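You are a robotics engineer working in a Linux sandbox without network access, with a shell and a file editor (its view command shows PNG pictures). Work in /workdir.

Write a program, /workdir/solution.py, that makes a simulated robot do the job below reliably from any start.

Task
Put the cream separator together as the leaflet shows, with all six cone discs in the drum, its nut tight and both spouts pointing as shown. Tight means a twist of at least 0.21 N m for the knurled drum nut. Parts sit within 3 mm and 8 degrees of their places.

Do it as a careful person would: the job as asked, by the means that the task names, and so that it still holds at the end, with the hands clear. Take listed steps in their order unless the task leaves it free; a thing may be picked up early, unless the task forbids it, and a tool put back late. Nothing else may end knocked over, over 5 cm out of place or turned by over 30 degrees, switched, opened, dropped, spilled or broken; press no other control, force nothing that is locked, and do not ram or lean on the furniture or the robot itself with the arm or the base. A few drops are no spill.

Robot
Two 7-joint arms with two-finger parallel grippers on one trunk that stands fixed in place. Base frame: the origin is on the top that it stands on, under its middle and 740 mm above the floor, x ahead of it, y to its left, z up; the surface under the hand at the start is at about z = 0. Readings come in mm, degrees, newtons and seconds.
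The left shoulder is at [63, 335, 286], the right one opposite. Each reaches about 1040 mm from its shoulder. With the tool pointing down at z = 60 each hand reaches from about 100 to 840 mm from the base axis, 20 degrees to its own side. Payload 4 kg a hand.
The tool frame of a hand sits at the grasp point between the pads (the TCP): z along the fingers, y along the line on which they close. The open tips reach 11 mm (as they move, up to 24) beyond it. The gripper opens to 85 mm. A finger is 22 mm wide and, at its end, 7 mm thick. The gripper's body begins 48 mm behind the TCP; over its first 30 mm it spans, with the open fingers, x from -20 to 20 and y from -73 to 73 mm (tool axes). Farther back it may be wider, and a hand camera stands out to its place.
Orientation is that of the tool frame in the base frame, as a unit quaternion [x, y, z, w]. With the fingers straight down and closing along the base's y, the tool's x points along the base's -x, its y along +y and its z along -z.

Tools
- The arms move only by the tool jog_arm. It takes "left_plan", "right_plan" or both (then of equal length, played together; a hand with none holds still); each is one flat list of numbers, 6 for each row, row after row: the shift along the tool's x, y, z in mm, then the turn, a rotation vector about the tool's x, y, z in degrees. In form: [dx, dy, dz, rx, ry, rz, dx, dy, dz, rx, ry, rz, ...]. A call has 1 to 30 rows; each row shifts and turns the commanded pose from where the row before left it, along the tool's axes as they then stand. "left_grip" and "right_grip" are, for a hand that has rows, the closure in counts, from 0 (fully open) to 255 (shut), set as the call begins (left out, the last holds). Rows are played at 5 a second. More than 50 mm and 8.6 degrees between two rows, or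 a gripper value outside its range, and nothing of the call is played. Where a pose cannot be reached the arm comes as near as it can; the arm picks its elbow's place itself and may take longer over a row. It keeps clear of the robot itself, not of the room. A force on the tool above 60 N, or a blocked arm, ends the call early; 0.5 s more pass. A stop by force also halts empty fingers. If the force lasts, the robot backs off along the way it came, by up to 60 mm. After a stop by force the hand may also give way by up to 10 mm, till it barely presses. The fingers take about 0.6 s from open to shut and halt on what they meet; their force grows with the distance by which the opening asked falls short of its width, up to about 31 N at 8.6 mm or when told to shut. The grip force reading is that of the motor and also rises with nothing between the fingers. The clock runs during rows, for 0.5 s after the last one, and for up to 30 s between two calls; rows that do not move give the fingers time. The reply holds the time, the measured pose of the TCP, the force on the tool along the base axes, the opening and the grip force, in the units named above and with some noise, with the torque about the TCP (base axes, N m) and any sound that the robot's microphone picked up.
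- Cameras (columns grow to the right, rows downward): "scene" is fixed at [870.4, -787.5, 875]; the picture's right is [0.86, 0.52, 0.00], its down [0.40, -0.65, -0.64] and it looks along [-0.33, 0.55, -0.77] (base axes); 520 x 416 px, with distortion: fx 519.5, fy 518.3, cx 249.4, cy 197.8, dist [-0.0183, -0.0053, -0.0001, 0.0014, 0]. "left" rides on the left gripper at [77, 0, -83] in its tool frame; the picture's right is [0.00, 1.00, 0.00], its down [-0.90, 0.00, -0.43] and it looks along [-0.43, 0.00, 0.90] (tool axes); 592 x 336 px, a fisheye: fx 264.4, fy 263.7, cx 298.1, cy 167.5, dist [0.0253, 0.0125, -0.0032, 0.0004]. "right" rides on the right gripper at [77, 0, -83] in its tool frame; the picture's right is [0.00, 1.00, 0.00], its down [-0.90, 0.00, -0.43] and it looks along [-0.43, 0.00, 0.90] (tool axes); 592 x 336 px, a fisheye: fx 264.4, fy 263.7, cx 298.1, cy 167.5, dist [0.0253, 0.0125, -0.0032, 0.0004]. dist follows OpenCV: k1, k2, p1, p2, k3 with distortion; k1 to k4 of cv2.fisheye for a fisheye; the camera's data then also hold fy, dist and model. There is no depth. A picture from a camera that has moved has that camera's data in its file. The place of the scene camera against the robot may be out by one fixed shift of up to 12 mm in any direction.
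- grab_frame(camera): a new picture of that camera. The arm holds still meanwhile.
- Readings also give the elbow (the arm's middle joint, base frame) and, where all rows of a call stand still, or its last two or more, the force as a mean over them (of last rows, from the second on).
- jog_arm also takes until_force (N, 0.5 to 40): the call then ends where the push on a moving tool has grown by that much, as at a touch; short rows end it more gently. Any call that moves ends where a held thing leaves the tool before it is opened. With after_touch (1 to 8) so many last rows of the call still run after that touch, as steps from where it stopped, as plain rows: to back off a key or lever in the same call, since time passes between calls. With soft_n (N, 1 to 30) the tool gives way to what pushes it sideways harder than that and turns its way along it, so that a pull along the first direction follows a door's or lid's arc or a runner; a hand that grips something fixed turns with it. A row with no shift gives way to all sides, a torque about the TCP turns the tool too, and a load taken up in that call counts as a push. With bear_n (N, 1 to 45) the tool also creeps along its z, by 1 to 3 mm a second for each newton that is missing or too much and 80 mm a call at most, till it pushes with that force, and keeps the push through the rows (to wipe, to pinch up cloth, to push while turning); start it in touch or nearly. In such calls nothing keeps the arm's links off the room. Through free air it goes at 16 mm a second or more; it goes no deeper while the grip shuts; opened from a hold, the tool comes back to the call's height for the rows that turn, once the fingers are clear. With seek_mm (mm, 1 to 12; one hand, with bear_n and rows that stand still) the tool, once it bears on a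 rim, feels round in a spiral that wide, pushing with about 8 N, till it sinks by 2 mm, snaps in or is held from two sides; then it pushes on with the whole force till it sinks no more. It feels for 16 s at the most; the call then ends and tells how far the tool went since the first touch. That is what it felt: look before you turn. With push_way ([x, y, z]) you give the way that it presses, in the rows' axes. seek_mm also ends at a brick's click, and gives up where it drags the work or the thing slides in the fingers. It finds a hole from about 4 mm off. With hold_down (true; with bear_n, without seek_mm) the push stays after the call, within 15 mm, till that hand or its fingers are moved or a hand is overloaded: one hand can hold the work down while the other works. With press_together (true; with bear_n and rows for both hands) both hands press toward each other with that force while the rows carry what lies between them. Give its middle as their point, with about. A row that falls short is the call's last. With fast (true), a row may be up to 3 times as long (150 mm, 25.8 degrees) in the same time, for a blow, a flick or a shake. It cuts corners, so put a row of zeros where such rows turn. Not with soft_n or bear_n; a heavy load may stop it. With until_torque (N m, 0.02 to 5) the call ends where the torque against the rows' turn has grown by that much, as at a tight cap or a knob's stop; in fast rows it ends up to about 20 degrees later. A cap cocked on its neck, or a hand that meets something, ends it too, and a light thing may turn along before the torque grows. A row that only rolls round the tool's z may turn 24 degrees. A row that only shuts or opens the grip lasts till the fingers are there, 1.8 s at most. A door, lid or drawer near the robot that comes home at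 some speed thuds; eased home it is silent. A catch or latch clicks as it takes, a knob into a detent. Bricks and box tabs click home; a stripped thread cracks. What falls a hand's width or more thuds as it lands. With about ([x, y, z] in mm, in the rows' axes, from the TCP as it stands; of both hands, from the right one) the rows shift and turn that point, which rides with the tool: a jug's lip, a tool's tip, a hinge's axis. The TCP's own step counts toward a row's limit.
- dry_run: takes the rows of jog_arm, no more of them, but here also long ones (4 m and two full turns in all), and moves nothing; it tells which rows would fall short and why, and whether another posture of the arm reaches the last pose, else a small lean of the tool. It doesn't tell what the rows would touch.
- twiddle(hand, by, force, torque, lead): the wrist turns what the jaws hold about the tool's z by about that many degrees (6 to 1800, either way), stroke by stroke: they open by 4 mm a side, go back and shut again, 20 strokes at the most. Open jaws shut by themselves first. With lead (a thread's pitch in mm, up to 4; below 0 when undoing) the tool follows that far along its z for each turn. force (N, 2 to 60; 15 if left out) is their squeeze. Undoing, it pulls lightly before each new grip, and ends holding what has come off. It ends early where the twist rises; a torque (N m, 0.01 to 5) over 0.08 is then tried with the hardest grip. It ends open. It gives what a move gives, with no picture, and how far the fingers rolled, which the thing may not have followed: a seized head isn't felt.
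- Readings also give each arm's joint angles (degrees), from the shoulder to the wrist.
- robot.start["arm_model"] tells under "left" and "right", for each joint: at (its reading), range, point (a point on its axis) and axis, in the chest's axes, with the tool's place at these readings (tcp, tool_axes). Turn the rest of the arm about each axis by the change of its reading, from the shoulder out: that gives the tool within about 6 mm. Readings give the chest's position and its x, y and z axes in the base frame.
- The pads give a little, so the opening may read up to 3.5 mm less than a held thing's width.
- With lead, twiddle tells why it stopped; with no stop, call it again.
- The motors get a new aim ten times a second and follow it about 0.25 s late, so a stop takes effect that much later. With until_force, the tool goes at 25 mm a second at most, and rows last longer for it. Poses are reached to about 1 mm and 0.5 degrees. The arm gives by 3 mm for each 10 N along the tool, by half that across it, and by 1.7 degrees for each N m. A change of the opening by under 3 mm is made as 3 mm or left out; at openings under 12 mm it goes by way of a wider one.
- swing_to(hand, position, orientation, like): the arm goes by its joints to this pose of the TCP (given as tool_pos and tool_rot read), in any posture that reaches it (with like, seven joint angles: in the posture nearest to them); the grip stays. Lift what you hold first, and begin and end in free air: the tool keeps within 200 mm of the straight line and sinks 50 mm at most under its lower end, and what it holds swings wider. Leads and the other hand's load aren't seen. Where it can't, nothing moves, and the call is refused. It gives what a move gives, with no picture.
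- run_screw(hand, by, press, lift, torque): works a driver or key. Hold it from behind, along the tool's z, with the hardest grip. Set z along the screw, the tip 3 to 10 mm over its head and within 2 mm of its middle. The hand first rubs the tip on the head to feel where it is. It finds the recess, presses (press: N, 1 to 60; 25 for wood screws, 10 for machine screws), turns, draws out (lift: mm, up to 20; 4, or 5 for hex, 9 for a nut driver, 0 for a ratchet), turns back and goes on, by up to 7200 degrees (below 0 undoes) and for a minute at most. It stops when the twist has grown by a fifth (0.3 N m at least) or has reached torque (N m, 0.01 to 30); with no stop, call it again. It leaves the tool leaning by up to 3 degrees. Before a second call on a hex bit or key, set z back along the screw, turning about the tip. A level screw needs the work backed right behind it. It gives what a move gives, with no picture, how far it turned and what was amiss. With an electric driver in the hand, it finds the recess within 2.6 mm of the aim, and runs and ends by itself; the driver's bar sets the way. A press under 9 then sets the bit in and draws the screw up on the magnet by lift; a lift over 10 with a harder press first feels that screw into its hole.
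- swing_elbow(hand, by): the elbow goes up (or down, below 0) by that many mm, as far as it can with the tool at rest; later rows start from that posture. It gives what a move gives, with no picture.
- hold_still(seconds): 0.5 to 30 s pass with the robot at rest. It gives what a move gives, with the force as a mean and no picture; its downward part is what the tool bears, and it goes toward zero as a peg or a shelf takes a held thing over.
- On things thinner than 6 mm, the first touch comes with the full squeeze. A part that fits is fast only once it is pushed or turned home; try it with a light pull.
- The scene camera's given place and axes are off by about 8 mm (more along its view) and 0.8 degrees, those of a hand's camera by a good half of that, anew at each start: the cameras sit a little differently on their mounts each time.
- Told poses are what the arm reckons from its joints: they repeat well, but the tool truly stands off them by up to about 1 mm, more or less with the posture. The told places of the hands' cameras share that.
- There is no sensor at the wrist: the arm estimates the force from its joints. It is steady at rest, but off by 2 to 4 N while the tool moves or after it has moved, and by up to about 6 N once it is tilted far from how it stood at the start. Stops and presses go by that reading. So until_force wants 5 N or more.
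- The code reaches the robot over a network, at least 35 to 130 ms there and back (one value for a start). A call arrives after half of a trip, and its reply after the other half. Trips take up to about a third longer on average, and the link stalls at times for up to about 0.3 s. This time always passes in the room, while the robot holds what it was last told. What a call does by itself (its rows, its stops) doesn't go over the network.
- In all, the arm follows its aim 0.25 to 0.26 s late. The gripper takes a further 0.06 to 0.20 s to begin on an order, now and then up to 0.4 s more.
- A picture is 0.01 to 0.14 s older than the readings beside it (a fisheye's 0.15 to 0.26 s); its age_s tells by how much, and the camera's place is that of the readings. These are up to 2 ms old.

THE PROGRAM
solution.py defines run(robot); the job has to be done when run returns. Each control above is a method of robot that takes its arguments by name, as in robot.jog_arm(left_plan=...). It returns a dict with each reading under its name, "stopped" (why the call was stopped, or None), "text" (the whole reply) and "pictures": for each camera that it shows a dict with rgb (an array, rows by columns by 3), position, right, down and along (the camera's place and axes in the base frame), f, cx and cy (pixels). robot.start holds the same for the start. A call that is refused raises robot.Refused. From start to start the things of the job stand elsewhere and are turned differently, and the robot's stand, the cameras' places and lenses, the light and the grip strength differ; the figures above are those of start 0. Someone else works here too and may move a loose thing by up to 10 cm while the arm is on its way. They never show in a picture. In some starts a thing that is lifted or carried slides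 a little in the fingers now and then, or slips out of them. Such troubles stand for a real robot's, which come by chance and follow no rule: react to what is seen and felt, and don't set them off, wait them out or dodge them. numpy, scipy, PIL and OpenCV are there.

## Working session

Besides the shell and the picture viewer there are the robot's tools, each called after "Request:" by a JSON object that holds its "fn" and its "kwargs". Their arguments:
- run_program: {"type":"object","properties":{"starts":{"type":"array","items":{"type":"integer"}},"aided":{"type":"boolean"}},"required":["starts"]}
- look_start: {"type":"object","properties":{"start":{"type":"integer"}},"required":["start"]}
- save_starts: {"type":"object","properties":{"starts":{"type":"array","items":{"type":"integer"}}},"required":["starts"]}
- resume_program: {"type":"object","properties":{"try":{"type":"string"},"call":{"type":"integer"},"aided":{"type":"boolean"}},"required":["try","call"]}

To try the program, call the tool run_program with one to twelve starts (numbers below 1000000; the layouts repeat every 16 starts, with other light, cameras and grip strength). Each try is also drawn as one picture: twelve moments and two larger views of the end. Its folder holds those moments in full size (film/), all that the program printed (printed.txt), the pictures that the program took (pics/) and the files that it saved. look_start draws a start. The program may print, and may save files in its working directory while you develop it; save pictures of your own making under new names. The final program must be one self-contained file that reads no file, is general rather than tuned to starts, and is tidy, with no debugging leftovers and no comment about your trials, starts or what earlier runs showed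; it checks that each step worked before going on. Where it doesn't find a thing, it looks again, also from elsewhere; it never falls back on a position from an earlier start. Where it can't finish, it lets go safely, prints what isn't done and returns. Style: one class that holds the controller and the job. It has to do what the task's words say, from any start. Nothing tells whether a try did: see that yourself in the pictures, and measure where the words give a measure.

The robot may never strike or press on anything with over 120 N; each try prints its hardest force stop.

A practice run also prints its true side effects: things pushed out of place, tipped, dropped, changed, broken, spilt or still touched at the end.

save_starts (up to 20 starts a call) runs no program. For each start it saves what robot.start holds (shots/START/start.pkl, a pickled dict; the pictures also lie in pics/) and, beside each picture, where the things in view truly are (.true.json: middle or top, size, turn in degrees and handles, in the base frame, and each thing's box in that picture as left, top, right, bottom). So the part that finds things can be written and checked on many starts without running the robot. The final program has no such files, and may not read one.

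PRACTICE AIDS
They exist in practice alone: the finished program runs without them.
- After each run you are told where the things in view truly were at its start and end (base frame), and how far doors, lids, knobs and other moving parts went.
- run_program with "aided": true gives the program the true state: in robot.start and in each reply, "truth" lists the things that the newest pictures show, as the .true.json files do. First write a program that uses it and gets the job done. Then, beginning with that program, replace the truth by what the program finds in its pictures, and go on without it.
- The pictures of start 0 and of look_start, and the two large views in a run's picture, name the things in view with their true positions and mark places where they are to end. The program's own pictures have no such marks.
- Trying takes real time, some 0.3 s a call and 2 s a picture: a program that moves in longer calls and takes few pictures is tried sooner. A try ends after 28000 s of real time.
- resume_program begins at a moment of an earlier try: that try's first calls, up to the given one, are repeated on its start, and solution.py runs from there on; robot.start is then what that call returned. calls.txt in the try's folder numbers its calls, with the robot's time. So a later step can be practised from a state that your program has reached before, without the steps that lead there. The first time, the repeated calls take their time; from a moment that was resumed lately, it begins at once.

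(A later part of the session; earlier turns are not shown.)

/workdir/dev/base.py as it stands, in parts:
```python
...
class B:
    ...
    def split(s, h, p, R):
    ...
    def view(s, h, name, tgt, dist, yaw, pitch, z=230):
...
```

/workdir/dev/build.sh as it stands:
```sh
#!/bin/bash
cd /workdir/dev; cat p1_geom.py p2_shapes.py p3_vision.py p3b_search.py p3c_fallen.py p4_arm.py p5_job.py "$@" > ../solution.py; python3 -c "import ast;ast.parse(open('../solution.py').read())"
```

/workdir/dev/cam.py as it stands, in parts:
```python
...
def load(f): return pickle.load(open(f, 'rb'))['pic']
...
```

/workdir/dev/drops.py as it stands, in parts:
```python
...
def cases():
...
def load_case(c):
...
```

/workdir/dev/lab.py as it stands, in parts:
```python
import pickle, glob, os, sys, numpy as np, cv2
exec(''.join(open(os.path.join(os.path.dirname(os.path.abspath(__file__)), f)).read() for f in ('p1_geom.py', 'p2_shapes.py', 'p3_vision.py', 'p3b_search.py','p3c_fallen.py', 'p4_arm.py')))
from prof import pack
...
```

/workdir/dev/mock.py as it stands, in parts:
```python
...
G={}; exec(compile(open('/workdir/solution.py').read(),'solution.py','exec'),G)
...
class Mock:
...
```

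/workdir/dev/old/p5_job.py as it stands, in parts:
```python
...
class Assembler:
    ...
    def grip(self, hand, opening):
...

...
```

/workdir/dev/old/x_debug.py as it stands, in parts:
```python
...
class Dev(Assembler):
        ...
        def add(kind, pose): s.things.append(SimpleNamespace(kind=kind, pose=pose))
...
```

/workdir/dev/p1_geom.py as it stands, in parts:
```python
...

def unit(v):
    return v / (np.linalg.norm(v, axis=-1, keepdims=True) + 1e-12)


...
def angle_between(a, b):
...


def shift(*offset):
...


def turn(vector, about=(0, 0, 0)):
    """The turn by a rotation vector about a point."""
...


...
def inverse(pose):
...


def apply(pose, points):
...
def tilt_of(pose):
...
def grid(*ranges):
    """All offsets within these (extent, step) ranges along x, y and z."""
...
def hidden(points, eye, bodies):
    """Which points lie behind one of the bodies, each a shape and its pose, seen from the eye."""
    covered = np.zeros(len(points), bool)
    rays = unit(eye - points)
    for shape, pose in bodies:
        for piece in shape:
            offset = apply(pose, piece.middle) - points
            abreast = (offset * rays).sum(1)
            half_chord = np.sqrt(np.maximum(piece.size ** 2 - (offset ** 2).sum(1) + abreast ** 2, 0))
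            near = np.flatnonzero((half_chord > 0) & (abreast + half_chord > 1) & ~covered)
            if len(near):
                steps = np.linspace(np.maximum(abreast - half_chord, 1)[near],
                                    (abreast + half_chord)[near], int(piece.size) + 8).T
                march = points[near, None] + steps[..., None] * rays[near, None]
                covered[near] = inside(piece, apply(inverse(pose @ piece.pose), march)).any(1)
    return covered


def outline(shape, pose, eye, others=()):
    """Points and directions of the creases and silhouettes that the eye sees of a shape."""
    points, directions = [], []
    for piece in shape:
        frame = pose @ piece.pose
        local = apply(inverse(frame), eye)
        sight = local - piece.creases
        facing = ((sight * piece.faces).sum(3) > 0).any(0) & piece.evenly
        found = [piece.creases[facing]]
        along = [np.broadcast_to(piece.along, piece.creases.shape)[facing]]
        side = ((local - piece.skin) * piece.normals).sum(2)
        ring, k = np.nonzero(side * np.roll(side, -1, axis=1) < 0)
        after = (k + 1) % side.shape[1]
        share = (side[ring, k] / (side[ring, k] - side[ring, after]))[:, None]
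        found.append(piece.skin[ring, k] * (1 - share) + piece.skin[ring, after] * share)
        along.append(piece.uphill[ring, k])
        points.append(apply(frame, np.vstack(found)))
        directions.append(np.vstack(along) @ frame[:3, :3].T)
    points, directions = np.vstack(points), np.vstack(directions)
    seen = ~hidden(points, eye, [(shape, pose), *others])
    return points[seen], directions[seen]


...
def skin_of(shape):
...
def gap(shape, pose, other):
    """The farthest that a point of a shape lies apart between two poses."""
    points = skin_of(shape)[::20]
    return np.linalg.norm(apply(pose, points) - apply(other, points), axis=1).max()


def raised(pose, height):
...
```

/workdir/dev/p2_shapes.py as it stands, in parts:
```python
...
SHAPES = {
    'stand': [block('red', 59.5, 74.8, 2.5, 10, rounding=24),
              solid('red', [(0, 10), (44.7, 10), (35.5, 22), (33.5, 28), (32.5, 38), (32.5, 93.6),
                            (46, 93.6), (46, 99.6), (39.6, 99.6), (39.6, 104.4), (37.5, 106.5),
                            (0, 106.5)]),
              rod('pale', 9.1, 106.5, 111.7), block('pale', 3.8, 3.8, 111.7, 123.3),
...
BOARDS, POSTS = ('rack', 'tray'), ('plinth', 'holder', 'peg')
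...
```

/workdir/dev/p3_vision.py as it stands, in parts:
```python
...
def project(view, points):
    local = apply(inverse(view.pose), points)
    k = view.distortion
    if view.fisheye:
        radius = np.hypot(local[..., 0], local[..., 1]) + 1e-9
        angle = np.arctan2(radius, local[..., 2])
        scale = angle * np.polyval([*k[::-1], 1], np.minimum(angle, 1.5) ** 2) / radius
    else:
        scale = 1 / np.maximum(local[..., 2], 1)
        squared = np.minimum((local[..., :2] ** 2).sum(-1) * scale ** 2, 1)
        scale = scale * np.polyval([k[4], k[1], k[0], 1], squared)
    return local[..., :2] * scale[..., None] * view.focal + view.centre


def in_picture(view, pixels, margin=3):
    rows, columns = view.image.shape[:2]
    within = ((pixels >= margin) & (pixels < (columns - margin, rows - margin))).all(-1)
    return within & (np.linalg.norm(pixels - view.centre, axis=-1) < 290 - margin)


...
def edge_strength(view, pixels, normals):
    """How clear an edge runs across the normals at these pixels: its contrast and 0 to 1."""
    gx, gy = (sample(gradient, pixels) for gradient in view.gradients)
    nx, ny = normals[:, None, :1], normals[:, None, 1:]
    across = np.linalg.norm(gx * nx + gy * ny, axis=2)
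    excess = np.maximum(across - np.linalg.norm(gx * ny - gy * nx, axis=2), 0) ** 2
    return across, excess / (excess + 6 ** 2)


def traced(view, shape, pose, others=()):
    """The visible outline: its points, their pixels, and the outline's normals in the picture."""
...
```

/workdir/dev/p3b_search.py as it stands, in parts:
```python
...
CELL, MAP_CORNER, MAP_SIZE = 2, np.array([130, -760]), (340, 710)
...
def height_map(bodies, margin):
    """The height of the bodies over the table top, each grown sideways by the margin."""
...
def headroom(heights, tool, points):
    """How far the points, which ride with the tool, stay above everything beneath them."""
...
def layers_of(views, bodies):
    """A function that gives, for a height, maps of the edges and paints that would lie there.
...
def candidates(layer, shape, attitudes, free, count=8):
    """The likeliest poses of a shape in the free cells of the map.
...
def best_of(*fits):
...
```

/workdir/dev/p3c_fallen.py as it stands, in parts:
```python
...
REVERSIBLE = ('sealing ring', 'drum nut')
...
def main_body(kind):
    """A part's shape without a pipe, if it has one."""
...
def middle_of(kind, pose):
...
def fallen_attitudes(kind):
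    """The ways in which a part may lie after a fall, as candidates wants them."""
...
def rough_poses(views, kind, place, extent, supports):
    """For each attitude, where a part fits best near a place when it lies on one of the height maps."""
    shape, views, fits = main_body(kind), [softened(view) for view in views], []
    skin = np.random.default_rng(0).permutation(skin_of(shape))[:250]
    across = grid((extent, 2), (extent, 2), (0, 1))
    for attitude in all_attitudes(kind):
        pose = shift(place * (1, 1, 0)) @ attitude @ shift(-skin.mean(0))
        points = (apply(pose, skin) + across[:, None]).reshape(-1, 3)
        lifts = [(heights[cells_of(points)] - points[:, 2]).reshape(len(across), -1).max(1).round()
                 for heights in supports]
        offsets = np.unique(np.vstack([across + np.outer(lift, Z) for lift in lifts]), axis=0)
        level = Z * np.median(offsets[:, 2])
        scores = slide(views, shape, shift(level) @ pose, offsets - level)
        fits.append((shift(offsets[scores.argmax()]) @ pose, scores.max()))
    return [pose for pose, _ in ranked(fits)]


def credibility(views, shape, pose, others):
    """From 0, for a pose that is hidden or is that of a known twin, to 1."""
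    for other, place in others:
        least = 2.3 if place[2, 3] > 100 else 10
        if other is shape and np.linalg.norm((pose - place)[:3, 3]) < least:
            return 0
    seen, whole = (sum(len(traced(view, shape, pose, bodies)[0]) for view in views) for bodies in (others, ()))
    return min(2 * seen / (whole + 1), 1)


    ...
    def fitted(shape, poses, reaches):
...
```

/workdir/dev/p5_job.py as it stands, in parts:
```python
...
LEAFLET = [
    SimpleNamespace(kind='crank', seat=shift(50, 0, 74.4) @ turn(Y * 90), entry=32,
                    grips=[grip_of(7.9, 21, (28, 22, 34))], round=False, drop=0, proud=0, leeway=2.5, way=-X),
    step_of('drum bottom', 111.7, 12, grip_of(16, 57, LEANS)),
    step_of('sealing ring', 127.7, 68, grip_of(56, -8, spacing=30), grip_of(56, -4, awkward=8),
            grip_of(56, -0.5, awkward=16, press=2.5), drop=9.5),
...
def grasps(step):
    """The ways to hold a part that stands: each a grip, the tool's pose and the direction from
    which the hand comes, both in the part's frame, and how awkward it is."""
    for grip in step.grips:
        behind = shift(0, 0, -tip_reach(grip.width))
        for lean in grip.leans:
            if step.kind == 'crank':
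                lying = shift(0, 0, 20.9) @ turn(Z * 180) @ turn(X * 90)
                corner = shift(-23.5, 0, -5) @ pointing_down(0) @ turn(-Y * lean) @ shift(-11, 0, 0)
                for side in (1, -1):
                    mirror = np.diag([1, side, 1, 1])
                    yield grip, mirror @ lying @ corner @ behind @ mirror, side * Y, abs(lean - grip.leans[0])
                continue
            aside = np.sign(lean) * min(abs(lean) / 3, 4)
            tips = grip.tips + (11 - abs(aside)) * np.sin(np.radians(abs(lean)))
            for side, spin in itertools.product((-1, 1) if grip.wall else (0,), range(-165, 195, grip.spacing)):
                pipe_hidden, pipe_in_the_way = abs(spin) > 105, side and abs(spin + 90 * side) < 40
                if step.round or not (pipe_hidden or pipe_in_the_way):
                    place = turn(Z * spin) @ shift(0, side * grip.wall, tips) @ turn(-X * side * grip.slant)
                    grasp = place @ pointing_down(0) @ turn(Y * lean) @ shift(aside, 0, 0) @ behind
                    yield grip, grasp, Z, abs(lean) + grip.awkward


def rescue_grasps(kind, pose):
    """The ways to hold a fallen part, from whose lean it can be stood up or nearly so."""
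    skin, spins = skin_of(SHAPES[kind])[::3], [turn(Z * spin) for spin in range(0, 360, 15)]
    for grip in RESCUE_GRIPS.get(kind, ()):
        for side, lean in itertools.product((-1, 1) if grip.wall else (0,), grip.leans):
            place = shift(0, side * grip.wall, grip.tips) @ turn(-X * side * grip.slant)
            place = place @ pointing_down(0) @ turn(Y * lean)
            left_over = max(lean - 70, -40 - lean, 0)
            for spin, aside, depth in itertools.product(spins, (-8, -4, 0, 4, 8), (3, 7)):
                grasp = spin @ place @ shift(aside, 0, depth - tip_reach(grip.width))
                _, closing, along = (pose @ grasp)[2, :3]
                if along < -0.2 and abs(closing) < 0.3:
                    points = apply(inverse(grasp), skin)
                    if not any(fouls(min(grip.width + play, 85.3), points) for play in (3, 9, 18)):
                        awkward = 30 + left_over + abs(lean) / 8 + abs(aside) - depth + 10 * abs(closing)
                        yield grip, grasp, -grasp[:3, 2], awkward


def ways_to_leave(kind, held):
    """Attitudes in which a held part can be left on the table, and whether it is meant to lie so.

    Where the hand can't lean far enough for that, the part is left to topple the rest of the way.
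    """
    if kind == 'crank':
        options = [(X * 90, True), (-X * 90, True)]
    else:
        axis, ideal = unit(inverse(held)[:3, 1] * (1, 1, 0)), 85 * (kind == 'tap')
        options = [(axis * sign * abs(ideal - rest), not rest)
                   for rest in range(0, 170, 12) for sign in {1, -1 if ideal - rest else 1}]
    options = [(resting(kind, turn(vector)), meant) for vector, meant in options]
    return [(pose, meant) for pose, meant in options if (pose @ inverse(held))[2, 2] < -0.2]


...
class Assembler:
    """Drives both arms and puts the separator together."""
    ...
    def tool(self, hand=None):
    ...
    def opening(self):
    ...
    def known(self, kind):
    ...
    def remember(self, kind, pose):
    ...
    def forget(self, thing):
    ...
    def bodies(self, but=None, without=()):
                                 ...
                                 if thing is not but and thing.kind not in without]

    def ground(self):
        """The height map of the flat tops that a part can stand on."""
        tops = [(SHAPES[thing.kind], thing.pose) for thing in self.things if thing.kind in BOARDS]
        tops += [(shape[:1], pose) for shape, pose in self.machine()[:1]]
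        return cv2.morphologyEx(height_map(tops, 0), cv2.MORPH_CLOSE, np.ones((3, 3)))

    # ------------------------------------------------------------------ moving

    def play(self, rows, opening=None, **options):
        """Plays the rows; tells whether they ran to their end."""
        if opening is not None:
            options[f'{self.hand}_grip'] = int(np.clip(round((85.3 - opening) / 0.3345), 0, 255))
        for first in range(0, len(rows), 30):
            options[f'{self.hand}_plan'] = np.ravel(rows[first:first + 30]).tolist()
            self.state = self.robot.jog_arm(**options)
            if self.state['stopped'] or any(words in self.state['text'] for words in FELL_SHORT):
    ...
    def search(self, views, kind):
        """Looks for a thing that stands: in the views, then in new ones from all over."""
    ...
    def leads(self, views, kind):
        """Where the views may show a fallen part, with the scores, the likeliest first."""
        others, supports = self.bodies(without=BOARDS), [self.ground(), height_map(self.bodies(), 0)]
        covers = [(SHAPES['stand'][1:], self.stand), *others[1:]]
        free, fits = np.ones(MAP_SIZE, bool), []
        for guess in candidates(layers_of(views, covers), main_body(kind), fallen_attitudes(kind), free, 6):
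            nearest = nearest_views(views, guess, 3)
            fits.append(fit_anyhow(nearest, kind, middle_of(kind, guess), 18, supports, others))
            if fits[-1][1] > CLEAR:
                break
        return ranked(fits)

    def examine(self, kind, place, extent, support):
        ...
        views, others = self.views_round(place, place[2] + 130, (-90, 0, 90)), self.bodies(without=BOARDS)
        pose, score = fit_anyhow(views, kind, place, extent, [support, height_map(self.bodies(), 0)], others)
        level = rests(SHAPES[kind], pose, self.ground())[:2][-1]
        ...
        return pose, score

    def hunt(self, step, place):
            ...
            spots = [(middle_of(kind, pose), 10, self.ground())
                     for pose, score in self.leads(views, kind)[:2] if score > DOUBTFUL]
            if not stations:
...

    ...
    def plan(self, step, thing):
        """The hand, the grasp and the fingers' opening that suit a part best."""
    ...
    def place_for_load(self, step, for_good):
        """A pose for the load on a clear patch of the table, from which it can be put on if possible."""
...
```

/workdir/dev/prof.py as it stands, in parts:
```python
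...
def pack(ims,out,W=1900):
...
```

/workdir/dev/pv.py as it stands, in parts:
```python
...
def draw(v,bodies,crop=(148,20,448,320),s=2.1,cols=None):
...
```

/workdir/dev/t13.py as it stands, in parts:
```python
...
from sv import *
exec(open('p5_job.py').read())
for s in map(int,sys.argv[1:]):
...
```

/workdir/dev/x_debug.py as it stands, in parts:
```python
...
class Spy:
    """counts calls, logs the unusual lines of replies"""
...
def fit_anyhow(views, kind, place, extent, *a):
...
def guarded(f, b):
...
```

```bash
cd /workdir/dev; cat > t24.py <<'E'
"""offline: plans for fallen parts at random places"""
import time
exec(open('/workdir/dev/pv.py').read().split("if __name__")[0])
from multiprocessing import Pool
CASES=[('drum bottom',108),('drum bottom',30),('sealing ring',0),('cone disc',0),('cone disc',126),('cone disc',180),('drum hood',126),('drum hood',90),('drum hood',180),('drum nut',90),
 ('skim milk spout',90),('skim milk spout',180),('cream spout',90),('cream spout',180),('float chamber',90),('float chamber',180),('float',134),('milk tank',61),('milk tank',180),('tap',85),('crank',-90)]
def one(a):
    kind,tilt,seed=a; rng=np.random.default_rng(seed); s=[0,1,2,3,5,7,9,11,12,15][seed%10]
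    b=Assembler(SimpleNamespace(start={})); b.stand,b.things=pickle.load(open(f'world{s}.pkl','rb'))
    for t in b.things: t.fallen=False
    for st in LEAFLET:
        th=b.known(st.kind); b.forget(th)
        if st.kind==kind: break
        b.fitted.append(st)
    H=height_map(b.bodies(without=BOARDS),2); G=b.ground(); skin=skin_of(SHAPES[kind])
    while 1:
        f=rng.uniform(0,1); p=th.pose[:3,3]*f+b.stand[:3,3]*(1-f)+rng.normal(0,35,3); p[2]=0
        pose=shift(p)@turn(Z*rng.uniform(0,360))@turn(X*tilt)@shift(-middle_of(kind,np.eye(4)))
        pose=raised(pose,-headroom(G,pose,skin))
        if headroom(H,pose,skin)>-0.1: break
    t0=time.time(); th=SimpleNamespace(kind=kind,pose=pose,fallen=True); b.things.append(th); p=b.plan(st,th)
    if not p: return f'NONE(d{np.linalg.norm((pose-b.stand)[:2,3]):.0f})'
    b.forget(th); b.hand=p.hand; b.load=SimpleNamespace(kind=kind,grip=p.grip,held=inverse(p.grasp),back=p.back)
    r=f"w{angle_between((pose@p.grasp)[:3,2],-Z):.0f}/l{angle_between(p.grasp[:3,2],-Z):.0f}"
    if p.direct: return r+'>seat'+f' {time.time()-t0:.0f}s'
    try: q=b.place_for_load(st,False); r+=f'>{tilt_of(q):.0f}'
    except LookupError: r+='>NOROOM'
    return r+f' {time.time()-t0:.0f}s'
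if __name__=='__main__':
    N=int(sys.argv[1]); C=[c for c in CASES if len(sys.argv)<3 or any(w in c[0] for w in sys.argv[2:])]
    with Pool(2) as P:
        for c in C: print(c[0][:11],c[1],' | '.join(P.map(one,[(*c,k) for k in range(N)],1)),flush=True)
E
export OMP_NUM_THREADS=1 OPENBLAS_NUM_THREADS=1; time timeout 560 python3 t24.py 6
```

```text
drum bottom 108 w17/l100>24 1s | w38/l70>0 2s | w18/l120>48 1s | NONE(d100) | w28/l80>12 1s | w38/l70>0 1s
drum bottom 30 w30/l0>seat 3s | w30/l0>seat 4s | w30/l0>seat 4s | w32/l24>seat 4s | w30/l0>seat 4s | w30/l0>seat 4s
sealing rin 0 w0/l0>seat 0s | w0/l0>seat 0s | w0/l0>seat 0s | w0/l0>seat 0s | w0/l0>seat 0s | w0/l0>seat 0s
cone disc 0 w0/l0>seat 6s | w0/l0>seat 7s | w0/l0>seat 6s | w0/l0>seat 7s | w0/l0>seat 7s | w0/l0>seat 7s
cone disc 126 w39/l90>36 5s | w39/l90>48 7s | w6/l120>48 2s | w16/l110>48 3s | w6/l120>72 5s | w39/l90>36 5s
cone disc 180 w20/l160>84 5s | w40/l140>72 6s | w40/l140>72 6s | w50/l130>60 7s | w30/l150>72 7s | w40/l140>72 6s
drum hood 126 w56/l70>0 2s | w14/l120>48 2s | w12/l130>60 2s | w26/l100>24 1s | w56/l70>0 2s | w56/l70>0 3s
drum hood 90 w10/l80>36 5s | w25/l70>0 2s | w0/l90>24 4s | w30/l60>0 2s | w50/l40>0 2s | w40/l50>0 3s
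drum hood 180 w40/l140>72 8s | w50/l130>60 7s | w50/l130>60 7s | w60/l120>48 9s | w50/l130>60 8s | w50/l130>60 10s
drum nut 90 w42/l50>24 9s | w60/l30>12 4s | w30/l120>72 5s | w15/l90>60 9s | w42/l50>36 10s | w40/l50>24 9s
skim milk s 90 w60/l30>0 2s | w42/l130>60 2s | w40/l130>60 2s | w33/l120>48 2s | w60/l30>0 2s | w70/l20>0 2s
skim milk s 180 w50/l130>60 11s | w50/l130>60 12s | w50/l130>60 12s | w50/l130>60 11s | w60/l120>48 11s | w60/l120>48 13s
cream spout 90 w70/l20>0 2s | w42/l50>0 2s | w70/l20>0 2s | w33/l120>48 2s | w52/l40>0 2s | w40/l50>0 2s
cream spout 180 w60/l120>48 8s | w60/l120>48 8s | w60/l120>48 9s | w60/l120>48 9s | w60/l120>48 8s | w60/l120>48 9s
float chamb 90 w70/l20>0 2s | w30/l120>48 1s | w40/l50>0 2s | w30/l120>48 1s | w70/l20>0 2s | w42/l50>0 2s
float chamb 180 w60/l120>48 4s | w60/l120>48 4s | w60/l120>48 4s | w60/l120>48 5s | w60/l120>48 4s | w60/l120>48 4s
float 134 w14/l120>48 2s | w27/l110>36 2s | w4/l130>60 3s | w44/l90>24 4s | w18/l150>72 3s | w44/l90>24 5s
milk tank 61 w60/l6>seat 4s | w45/l17>seat 2s | w55/l6>seat 3s | w44/l17>seat 3s | w56/l6>seat 3s | w55/l6>seat 4s
milk tank 180 w60/l120>48 6s | w60/l120>48 5s | w60/l120>48 6s | w60/l120>48 6s | w60/l120>48 5s | w60/l120>48 5s
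tap 85 w47/l40>seat 4s | w45/l40>seat 3s | w47/l40>seat 3s | w29/l60>85 7s | w47/l40>seat 4s | w47/l40>seat 3s
crank -90 w28/l90>NOROOM 2s | w28/l90>NOROOM 2s | w28/l90>NOROOM 2s | w28/l90>NOROOM 2s | NONE(d286) | w28/l90>NOROOM 2s
real	4m54.171s
user	9m5.379s
sys	0m0.986s
```

```bash
cd /workdir/dev; python3 - <<'E'
def sub(f,a,b):
    s=open(f).read(); assert s.count(a)==1,(f,a,s.count(a)); open(f,'w').write(s.replace(a,b))
f='p5_job.py'
sub(f,'''                for side in (1, -1):
                    mirror = np.diag([1, side, 1, 1])
                    yield grip, mirror @ lying @ corner @ behind @ mirror, side * Y, abs(lean - grip.leans[0])
''','''                yield grip, lying @ corner @ behind, Y, abs(lean - grip.leans[0])
''')
sub(f,"options = [(X * 90, True), (-X * 90, True)]","options = [(X * 90, True)]")
sub(f,"left_over = max(lean - 70, -40 - lean, 0)","left_over = 1.5 * max(lean - 65, -40 - lean, 0)")
E
cat > t25.py <<'E'
exec(open('/workdir/dev/drops.py').read())
import cProfile,pstats
c=[c for c in cases() if c.name=='67:128'][0]; vs,b=load_case(c)
pr=cProfile.Profile(); pr.enable()
p,s=fit_anyhow(vs[1:],c.kind,np.array(c.T[0],float),18,[b.ground(),height_map(b.bodies(),0)],b.bodies(without=BOARDS))
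pr.disable(); print(tilt_of(p),s); pstats.Stats(pr).sort_stats('cumtime').print_stats(16)
E
export OMP_NUM_THREADS=1 OPENBLAS_NUM_THREADS=1; python3 t25.py | cut -c1-130 | tail -22
```

```text
   Ordered by: cumulative time
   List reduced from 278 to 16 due to restriction <16>

   ncalls  tottime  percall  cumtime  percall filename:lineno(function)
        1    0.000    0.000   13.054   13.054 <string>:1837(fit_anyhow)
        1    0.001    0.001   13.053   13.053 <string>:816(fit_anyhow)
        1    0.472    0.472   11.774   11.774 <string>:789(rough_poses)
      200    0.723    0.004   10.450    0.052 <string>:412(slide)
      870    0.938    0.001    3.599    0.004 <string>:333(edge_strength)
    62490    3.595    0.000    3.595    0.000 {method 'reduce' of 'numpy.ufunc' objects}
     3060    2.124    0.001    3.192    0.001 <string>:307(project)
     1740    0.635    0.000    2.416    0.001 <string>:321(in_picture)
     1050    0.027    0.000    1.668    0.002 <string>:342(traced)
     1050    0.113    0.000    1.477    0.001 <string>:176(outline)
     1140    0.416    0.000    1.283    0.001 <string>:158(hidden)
        2    0.000    0.000    1.279    0.639 <string>:818(fitted)
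       30    0.000    0.000    0.998    0.033 <string>:705(rated)
    29188    0.951    0.000    0.957    0.000 <string>:70(apply)
       30    0.000    0.000    0.854    0.028 <string>:1892(refine)
```

```bash
cd /workdir/dev; python3 - <<'E'
def sub(f,a,b):
    s=open(f).read(); assert s.count(a)==1,(f,a,s.count(a)); open(f,'w').write(s.replace(a,b))
sub('p1_geom.py','''def unit(v):
    return v / (np.linalg.norm(v, axis=-1, keepdims=True) + 1e-12)''','''def dot(a, b):
    return np.einsum('...i,...i->...', a, b)


def norm(v):
    return np.sqrt(dot(v, v))


def unit(v):
    return v / (norm(v)[..., None] + 1e-12)''')
f='p3_vision.py'
sub(f,'''    within = ((pixels >= margin) & (pixels < (columns - margin, rows - margin))).all(-1)
    return within & (np.linalg.norm(pixels - view.centre, axis=-1) < 290 - margin)''','''    x, y = pixels[..., 0], pixels[..., 1]
    within = (x >= margin) & (y >= margin) & (x < columns - margin) & (y < rows - margin)
    return within & (norm(pixels - view.centre) < 290 - margin)''')
sub(f,'''    nx, ny = normals[:, None, :1], normals[:, None, 1:]
    across = np.linalg.norm(gx * nx + gy * ny, axis=2)
    excess = np.maximum(across - np.linalg.norm(gx * ny - gy * nx, axis=2), 0) ** 2''','''    nx, ny = normals.T.astype(np.float32)[:, :, None, None]
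    across = norm(gx * nx + gy * ny)
    excess = np.maximum(across - norm(gx * ny - gy * nx), 0) ** 2''')
sub(f,"radius = np.hypot(local[..., 0], local[..., 1]) + 1e-9","radius = norm(local[..., :2]) + 1e-9")
sub('p1_geom.py',"abreast = (offset * rays).sum(1)","abreast = dot(offset, rays)")
sub('p1_geom.py',"(offset ** 2).sum(1)","dot(offset, offset)")
sub('p1_geom.py',"((sight * piece.faces).sum(3) > 0)","(dot(sight, piece.faces) > 0)")
sub('p1_geom.py',"((local - piece.skin) * piece.normals).sum(2)","dot(local - piece.skin, piece.normals)")
sub('p3c_fallen.py',"across = grid((extent, 2), (extent, 2), (0, 1))","across = grid(*[(extent, 2 if extent < 15 else 3)] * 2, (0, 1))")
import re
for f in ('p1_geom.py','p3_vision.py','p3b_search.py','p3c_fallen.py','p4_arm.py','p5_job.py'):
    s=open(f).read(); s=s.replace("np.linalg.norm(apply(pose, points) - apply(other, points), axis=1)","norm(apply(pose, points) - apply(other, points))")
    assert not re.search(r'linalg\.norm\([^\n]*axis',s),f
    s=s.replace('np.linalg.norm(','norm('); open(f,'w').write(s)
E
export OMP_NUM_THREADS=1 OPENBLAS_NUM_THREADS=1; python3 t25.py | cut -c1-100 | tail -22 | head -12; cat > t26.py <<'E'
"""offline: leads on the close views, and false scores at empty places"""
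exec(open('/workdir/dev/drops.py').read()); fit_anyhow=_fit_anyhow
from multiprocessing import Pool
def one(c):
    vs,b=load_case(c); kind=c.kind; T=np.array(c.T[0],float)
    sup=[b.ground(),height_map(b.bodies(),0)]; others=b.bodies(without=BOARDS)
    p,s=fit_anyhow(vs[1:],kind,T+(6,-5,0),36 if 'spout' in kind else 18,sup,others); t=tilt_of(p); TT=c.T[2]
    if kind in REVERSIBLE: TT=min(TT,180-TT)
    b.remember(kind,p); sup=[b.ground(),height_map(b.bodies(),0)]; others=b.bodies(without=BOARDS)
    covers = [(SHAPES['stand'][1:], b.stand), *others[1:]]; F=[]
    for g in candidates(layers_of(vs[1:], covers), main_body(kind), fallen_attitudes(kind), np.ones(MAP_SIZE,bool), 2):
        q,f=fit_anyhow(vs[1:],kind,middle_of(kind,g),18,sup,others); F.append(f'{f:.2f}')
    return f"{'  ' if abs(t-TT)<6 else 'XX'}{c.name} {kind[:8]} T{TT} t{t:.0f} s{s:.2f} F{','.join(F)}"
if __name__=='__main__':
    C=[c for c in cases() if c.T and len(c.files)==4 and c.T[2]>0 and c.name[:2]!='70']
    cv2.setNumThreads(1)
    with Pool(2) as P: R=P.map(one,C,1)
    for i in range(0,len(R),3): print('|'.join(r.ljust(44) for r in R[i:i+3]))
E
time timeout 570 python3 t26.py
```

```text
   Ordered by: cumulative time
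   List reduced from 277 to 16 due to restriction <16>

   ncalls  tottime  percall  cumtime  percall filename:lineno(function)
        1    0.000    0.000    6.079    6.079 <string>:1846(fit_anyhow)
        1    0.001    0.001    6.079    6.079 <string>:825(fit_anyhow)
        1    0.201    0.201    4.642    4.642 <string>:798(rough_poses)
      200    0.360    0.002    3.974    0.020 <string>:421(slide)
     1050    0.030    0.000    1.765    0.002 <string>:351(traced)
     3060    0.783    0.000    1.600    0.001 <string>:315(project)
     1050    0.112    0.000    1.572    0.001 <string>:184(outline)
        2    0.000    0.000    1.435    0.718 <string>:827(fitted)
  64:41 crank T90 t90 s0.74 F0.37,0.40      |  64:99 sealing  T0 t2 s0.98 F0.73,0.34     |  64:116 cone dis T25 t25 s0.81 F0.33,0.80  
  64:134 cone dis T38 t38 s0.71 F0.38,0.64  |XX64:152 cone dis T126 t37 s0.71 F0.36,0.81 |  64:225 cream sp T9 t10 s0.81 F0.27,0.36   
  64:243 float ch T90 t90 s0.83 F0.34,0.32  |  64:261 float T134 t134 s0.83 F0.41,0.45   |  65:40 crank T90 t89 s0.73 F0.61,0.36      
  65:102 cone dis T147 t146 s0.59 F0.42,0.51|  65:121 cone dis T180 t178 s0.70 F0.41,0.50|  65:173 skim mil T7 t7 s0.86 F0.27,0.23    
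  65:192 cream sp T180 t180 s0.84 F0.40,0.37|  65:247 milk tan T22 t22 s0.74 F0.30,0.30  |  66:59 crank T90 t89 s0.64 F0.66,0.63      
  66:80 drum bot T116 t116 s0.57 F0.25,0.31 |  66:105 sealing  T26 t25 s0.69 F0.71,1.06  |  66:123 cone dis T3 t3 s0.85 F0.47,0.57    
  66:159 cone dis T166 t164 s0.31 F0.42,0.64|  66:177 drum hoo T126 t125 s0.66 F0.32,0.31|  66:238 float ch T180 t179 s0.96 F0.44,0.49
  66:274 milk tan T61 t61 s0.70 F0.51,0.57  |  67:41 crank T90 t90 s0.69 F0.38,0.47      |  67:61 drum bot T108 t107 s0.61 F0.43,0.43 
  67:92 sealing  T21 t20 s0.94 F0.35,0.59   |  67:109 cone dis T41 t42 s0.80 F0.65,0.51  |  67:128 cone dis T146 t146 s0.64 F0.46,0.75
  67:145 cone dis T177 t176 s0.85 F0.39,0.61|  67:164 drum hoo T126 t125 s0.69 F0.63,0.53|  67:201 skim mil T162 t162 s0.70 F0.30,0.22
  69:72 crank T90 t90 s0.70 F0.40,0.33      |  69:118 sealing  T21 t19 s0.92 F0.81,1.00  |  69:135 cone dis T52 t53 s0.73 F0.59,0.57  
  69:154 cone dis T22 t23 s0.79 F0.50,0.40  |  69:189 drum hoo T126 t125 s0.59 F0.40,0.36|  69:227 skim mil T90 t90 s0.79 F0.39,0.34  
  69:246 cream sp T90 t90 s0.80 F0.45,0.64  |  69:265 float ch T157 t157 s0.96 F0.64,0.62|  69:284 float T24 t23 s0.83 F0.45,0.35     
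  69:304 milk tan T61 t61 s0.66 F0.58,0.50  |  76:41 crank T90 t92 s0.70 F0.31,0.31      |  76:61 drum bot T30 t30 s0.78 F0.44,0.39   
  76:198 cream sp T136 t136 s0.69 F0.48,0.31|  76:217 float ch T180 t179 s0.90 F0.24,0.39|  76:235 float T19 t18 s0.91 F0.42,0.34     
  79:56 crank T90 t89 s0.72 F0.35,0.51      |  79:76 drum bot T108 t107 s0.57 F0.52,0.52 |  79:103 sealing  T23 t22 s0.90 F0.70,0.51  
  79:201 cream sp T171 t172 s0.82 F0.36,0.41|  79:220 float ch T16 t16 s0.75 F0.39,0.37  
real	7m45.381s
user	15m6.935s
sys	0m4.576s
```

```bash
cd /workdir/dev
cat > t27.py <<'E'
"""offline: pictures of false fits"""
exec(open('/workdir/dev/drops.py').read()); fit_anyhow=_fit_anyhow
from multiprocessing import Pool
def one(c):
    vs,b=load_case(c); kind=c.kind; T=np.array(c.T[0],float)
    sup=[b.ground(),height_map(b.bodies(),0)]; others=b.bodies(without=BOARDS)
    p,s=fit_anyhow(vs[1:],kind,T+(2,-2,0),36 if 'spout' in kind else 10,sup,others)
    b.remember(kind,p); sup=[b.ground(),height_map(b.bodies(),0)]; others=b.bodies(without=BOARDS)
    covers = [(SHAPES['stand'][1:], b.stand), *others[1:]]; F=[]
    for g in candidates(layers_of(vs[1:], covers), main_body(kind), fallen_attitudes(kind), np.ones(MAP_SIZE,bool), 2):
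        F.append(fit_anyhow(vs[1:],kind,middle_of(kind,g),18,sup,others))
    q,f=best_of(*F); n=[len(traced(v,SHAPES[kind],q,others)[0]) for v in vs[1:]]; v=vs[1+int(np.argmax(n))]
    u=project(v,middle_of(kind,q)[None])[0].astype(int); x0=int(np.clip(u[0]-90,0,412)); y0=int(np.clip(u[1]-75,0,186))
    v.name=f'{c.name} {kind[:6]} {f:.2f} {n} z{middle_of(kind,q)[2]:.0f}'
    return draw(v,[(SHAPES[kind],q)],crop=(x0,y0,x0+180,y0+150),s=2.1)
if __name__=='__main__':
    C=[c for c in cases() if c.name in sys.argv]
    cv2.setNumThreads(1)
    with Pool(2) as P: pack(P.map(one,C,1),'/workdir/v/a.png')
E
export OMP_NUM_THREADS=1 OPENBLAS_NUM_THREADS=1; time python3 t27.py 64:99 64:116 65:40 66:59 66:105 67:92 67:128 67:164 69:118 69:135 69:246 69:265 69:304 79:103 79:76
```

```text
real	1m44.760s
user	3m22.129s
sys	0m2.004s
```

View /workdir/v/a.png

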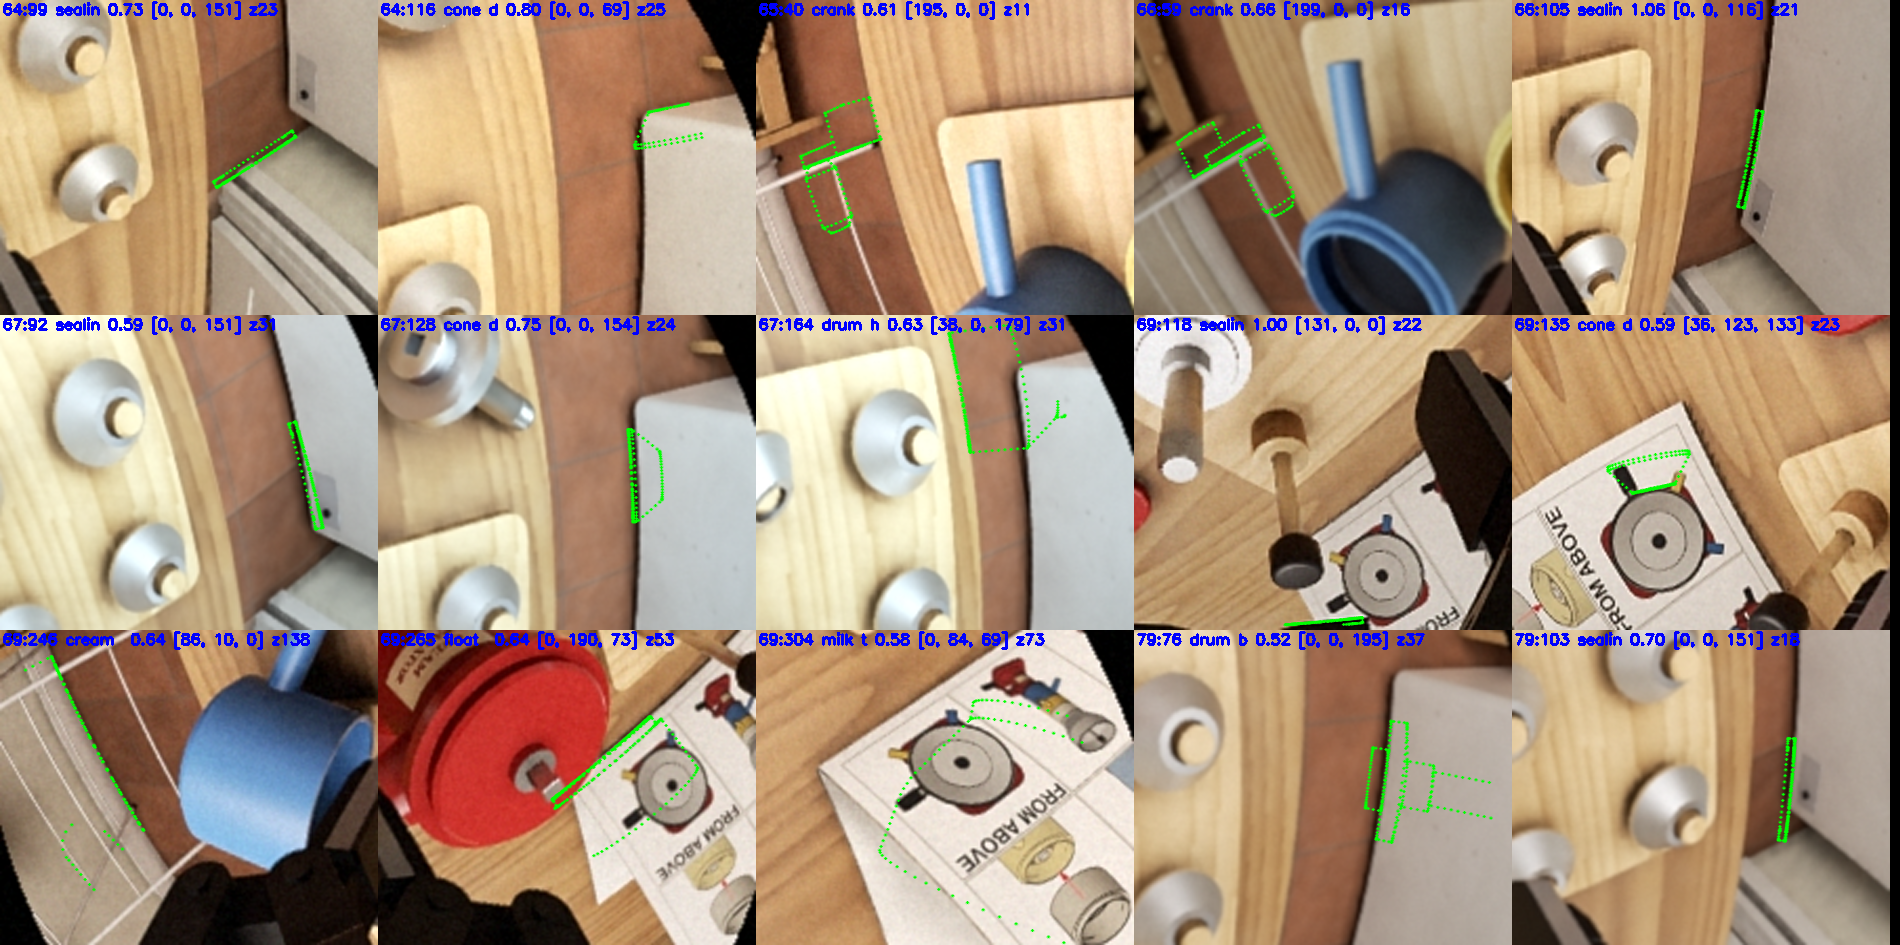

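```bash
cd /workdir/dev; python3 - <<'E'
def sub(f,a,b):
    s=open(f).read(); assert s.count(a)==1,(f,a,s.count(a)); open(f,'w').write(s.replace(a,b))
f='p3c_fallen.py'
sub(f,'''    """From 0, for a pose that is hidden or is that of a known twin, to 1."""''','''    """From 0, for a pose that the views don't cover or that is a known twin's, to 1."""''')
sub(f,'''    seen, whole = (sum(len(traced(view, shape, pose, bodies)[0]) for view in views) for bodies in (others, ()))
    return min(2 * seen / (whole + 1), 1)''','''    shares = [len(traced(view, shape, pose, others)[0]) / len(outline(shape, pose, view.pose[:3, 3])[0])
              for view in views]
    return min(1.7 * np.mean(shares), 1)''')
f='p5_job.py'
sub(f,'''        others, supports = self.bodies(without=BOARDS), [self.ground(), height_map(self.bodies(), 0)]
        covers = [(SHAPES['stand'][1:], self.stand), *others[1:]]
        free, fits = np.ones(MAP_SIZE, bool), []
''','''        others, supports, fits = self.bodies(without=BOARDS), [self.ground(), self.heap()], []
        covers, free = [(SHAPES['stand'][1:], self.stand), *others[1:]], np.ones(MAP_SIZE, bool)
        free[:50] = free[-20:] = False
''')
sub(f,"[support, height_map(self.bodies(), 0)]","[support, self.heap()]")
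sub(f,'''    # ------------------------------------------------------------------ moving
''','''    def heap(self):
        """The height map of all that a fallen part can lie on."""
        return height_map(self.bodies(without=['leaflet']), 0)

    # ------------------------------------------------------------------ moving
''')
sub(f,"self.leads(views, kind)[:2]","self.leads(views, kind)[:3]")
E
cat > e21.py <<'E'
class Dropper(Dev):
    plan_drop = None
    def drop(s, why):
        s.plan_drop = None; s.play([np.zeros(6)] * 5, min(s.opening() + 14, 85.3))
        print('  DROP', why, s.load.kind, (s.tool() @ s.load.held)[:3, 3].round()); raise RuntimeError('the part was dropped on purpose')
    def move(s, *goals, **o):
        d = s.plan_drop
        if d and s.load and d[0] == 'carry' and o.get('step') == 49:
            super().move(*goals[:max(1, int(np.ceil(d[1] * len(goals))))], **o); s.drop('carry')
        if d and s.load and d[0] == 'lower' and o.get('until_force') and s.load.grip.to_seat and norm((goals[0] - s.stand)[:2, 3]) < 120 and s.tool()[2, 3] > 60:
            a = s.tool(); super().move(shift((goals[0] - a)[:3, 3] * d[1] * 0.4 + s.rng.normal(0, 1.2, 3)) @ a, step=5); s.drop('lower')
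        return super().move(*goals, **o)
    def fit(s, step):
        if s.current is not step:
            s.current = step; s.plan_drop = ('carry', s.rng.uniform(0.1, 1.0)) if s.rng.uniform() < 0.75 else ('lower', s.rng.uniform())
        super().fit(step)
def run(robot):
    b = Dropper(Spy(robot)); b.current = None
    b.rng = np.random.default_rng(int(abs(robot.start['right_joint angles'][0] * 1000 + robot.start['pictures']['scene']['f'] * 100)))
    LEAFLET[:] = [LEAFLET[k] for k in SUBSETS[int(b.rng.integers(len(SUBSETS)))]]
    guarded(b.run, b)
SUBSETS = [(0, 1, 2, 3, 4, 5, 9, 10), (11, 12, 13, 14, 15, 16)]
E
cat > mock2.py <<'E'
"""mock with faked hunts: catches crashes in the recovery"""
src=open('/workdir/dev/mock.py').read().split("os.makedirs")[0]; exec(src)
rng=np.random.default_rng(int(sys.argv[2]))
def fake(views,kind,place,extent,supports,others):
    if extent==36: return G['shift'](0,0,0),0.1
    if extent==18:
        t=rng.choice([x for x in G['TILTS_AT_REST'].get(kind,(0,90,180)) if x>=0]); 
        LASTP[:]=[G['resting'](kind,G['shift'](rng.uniform(380,420),stand[1,3]+rng.uniform(20,60),0)@G['turn'](G['Z']*rng.uniform(0,360))@G['turn'](G['X']*(t if kind not in SEEN else 90*(kind=='crank')+85*(kind=='tap'))))]; SEEN.add(kind)
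    return LASTP[0],0.7
LASTP=[]; SEEN=set(); G['_fit_anyhow']=fake
cand=G['candidates']; G['candidates']=lambda l,sh,a,f,n=8: cand(l,sh) if n==8 else [np.eye(4)]
G['SUBSETS'][:]=[G['SUBSETS'][int(sys.argv[2])%2]]
os.makedirs('/tmp/mock',exist_ok=True); os.chdir('/tmp/mock'); G['run'](Mock('/workdir/runs/006_start4'))
E
export OMP_NUM_THREADS=1 OPENBLAS_NUM_THREADS=1; ./build.sh x_debug.py e21.py; for k in 0 1; do timeout 280 python3 mock2.py 6 $k | cut -c1-900; grep -c SLACK /tmp/mock/log.txt; grep -A8 Traceback /tmp/mock/log.txt | head -30; done
```

```text
8 fitted; finished ; t 1124.9999999999995 ['part was dropped on purpose.', 'and can take the crank as it lies.', 'and can take the crank as it lies.', 'and can take the crank as it lies.', 'and can take the crank as it lies.', 'part was dropped on purpose.', 'and can take the drum bottom as it lies.', 'part was dropped on purpose.', 'part was dropped on purpose.', 'cone disc needs another grip.', 'and can take the cone disc as it lies.', 'part was dropped on purpose.', 'part was dropped on purpose.', 'and can take the cone disc as it lies.', 'and can take the cone disc as it lies.', 'part was dropped on purpose.', 'drum hood needs another grip.', 'part was dropped on purpose.', 'and can take the drum nut as it lies.', 'and can take the drum nut as it lies.', 'and can take the drum nut as it lies.', 'and can take the drum nut as it lies.', 'and can take the drum nut as it lies.', 'and can
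11
6 fitted; finished ; t 483.40000000000043 ['part was dropped on purpose.', 'skim milk spout needs another grip.', 'part was dropped on purpose.', 'part was dropped on purpose.', 'float chamber needs another grip.', 'part was dropped on purpose.', 'part was dropped on purpose.', 'part was dropped on purpose.']
4
```

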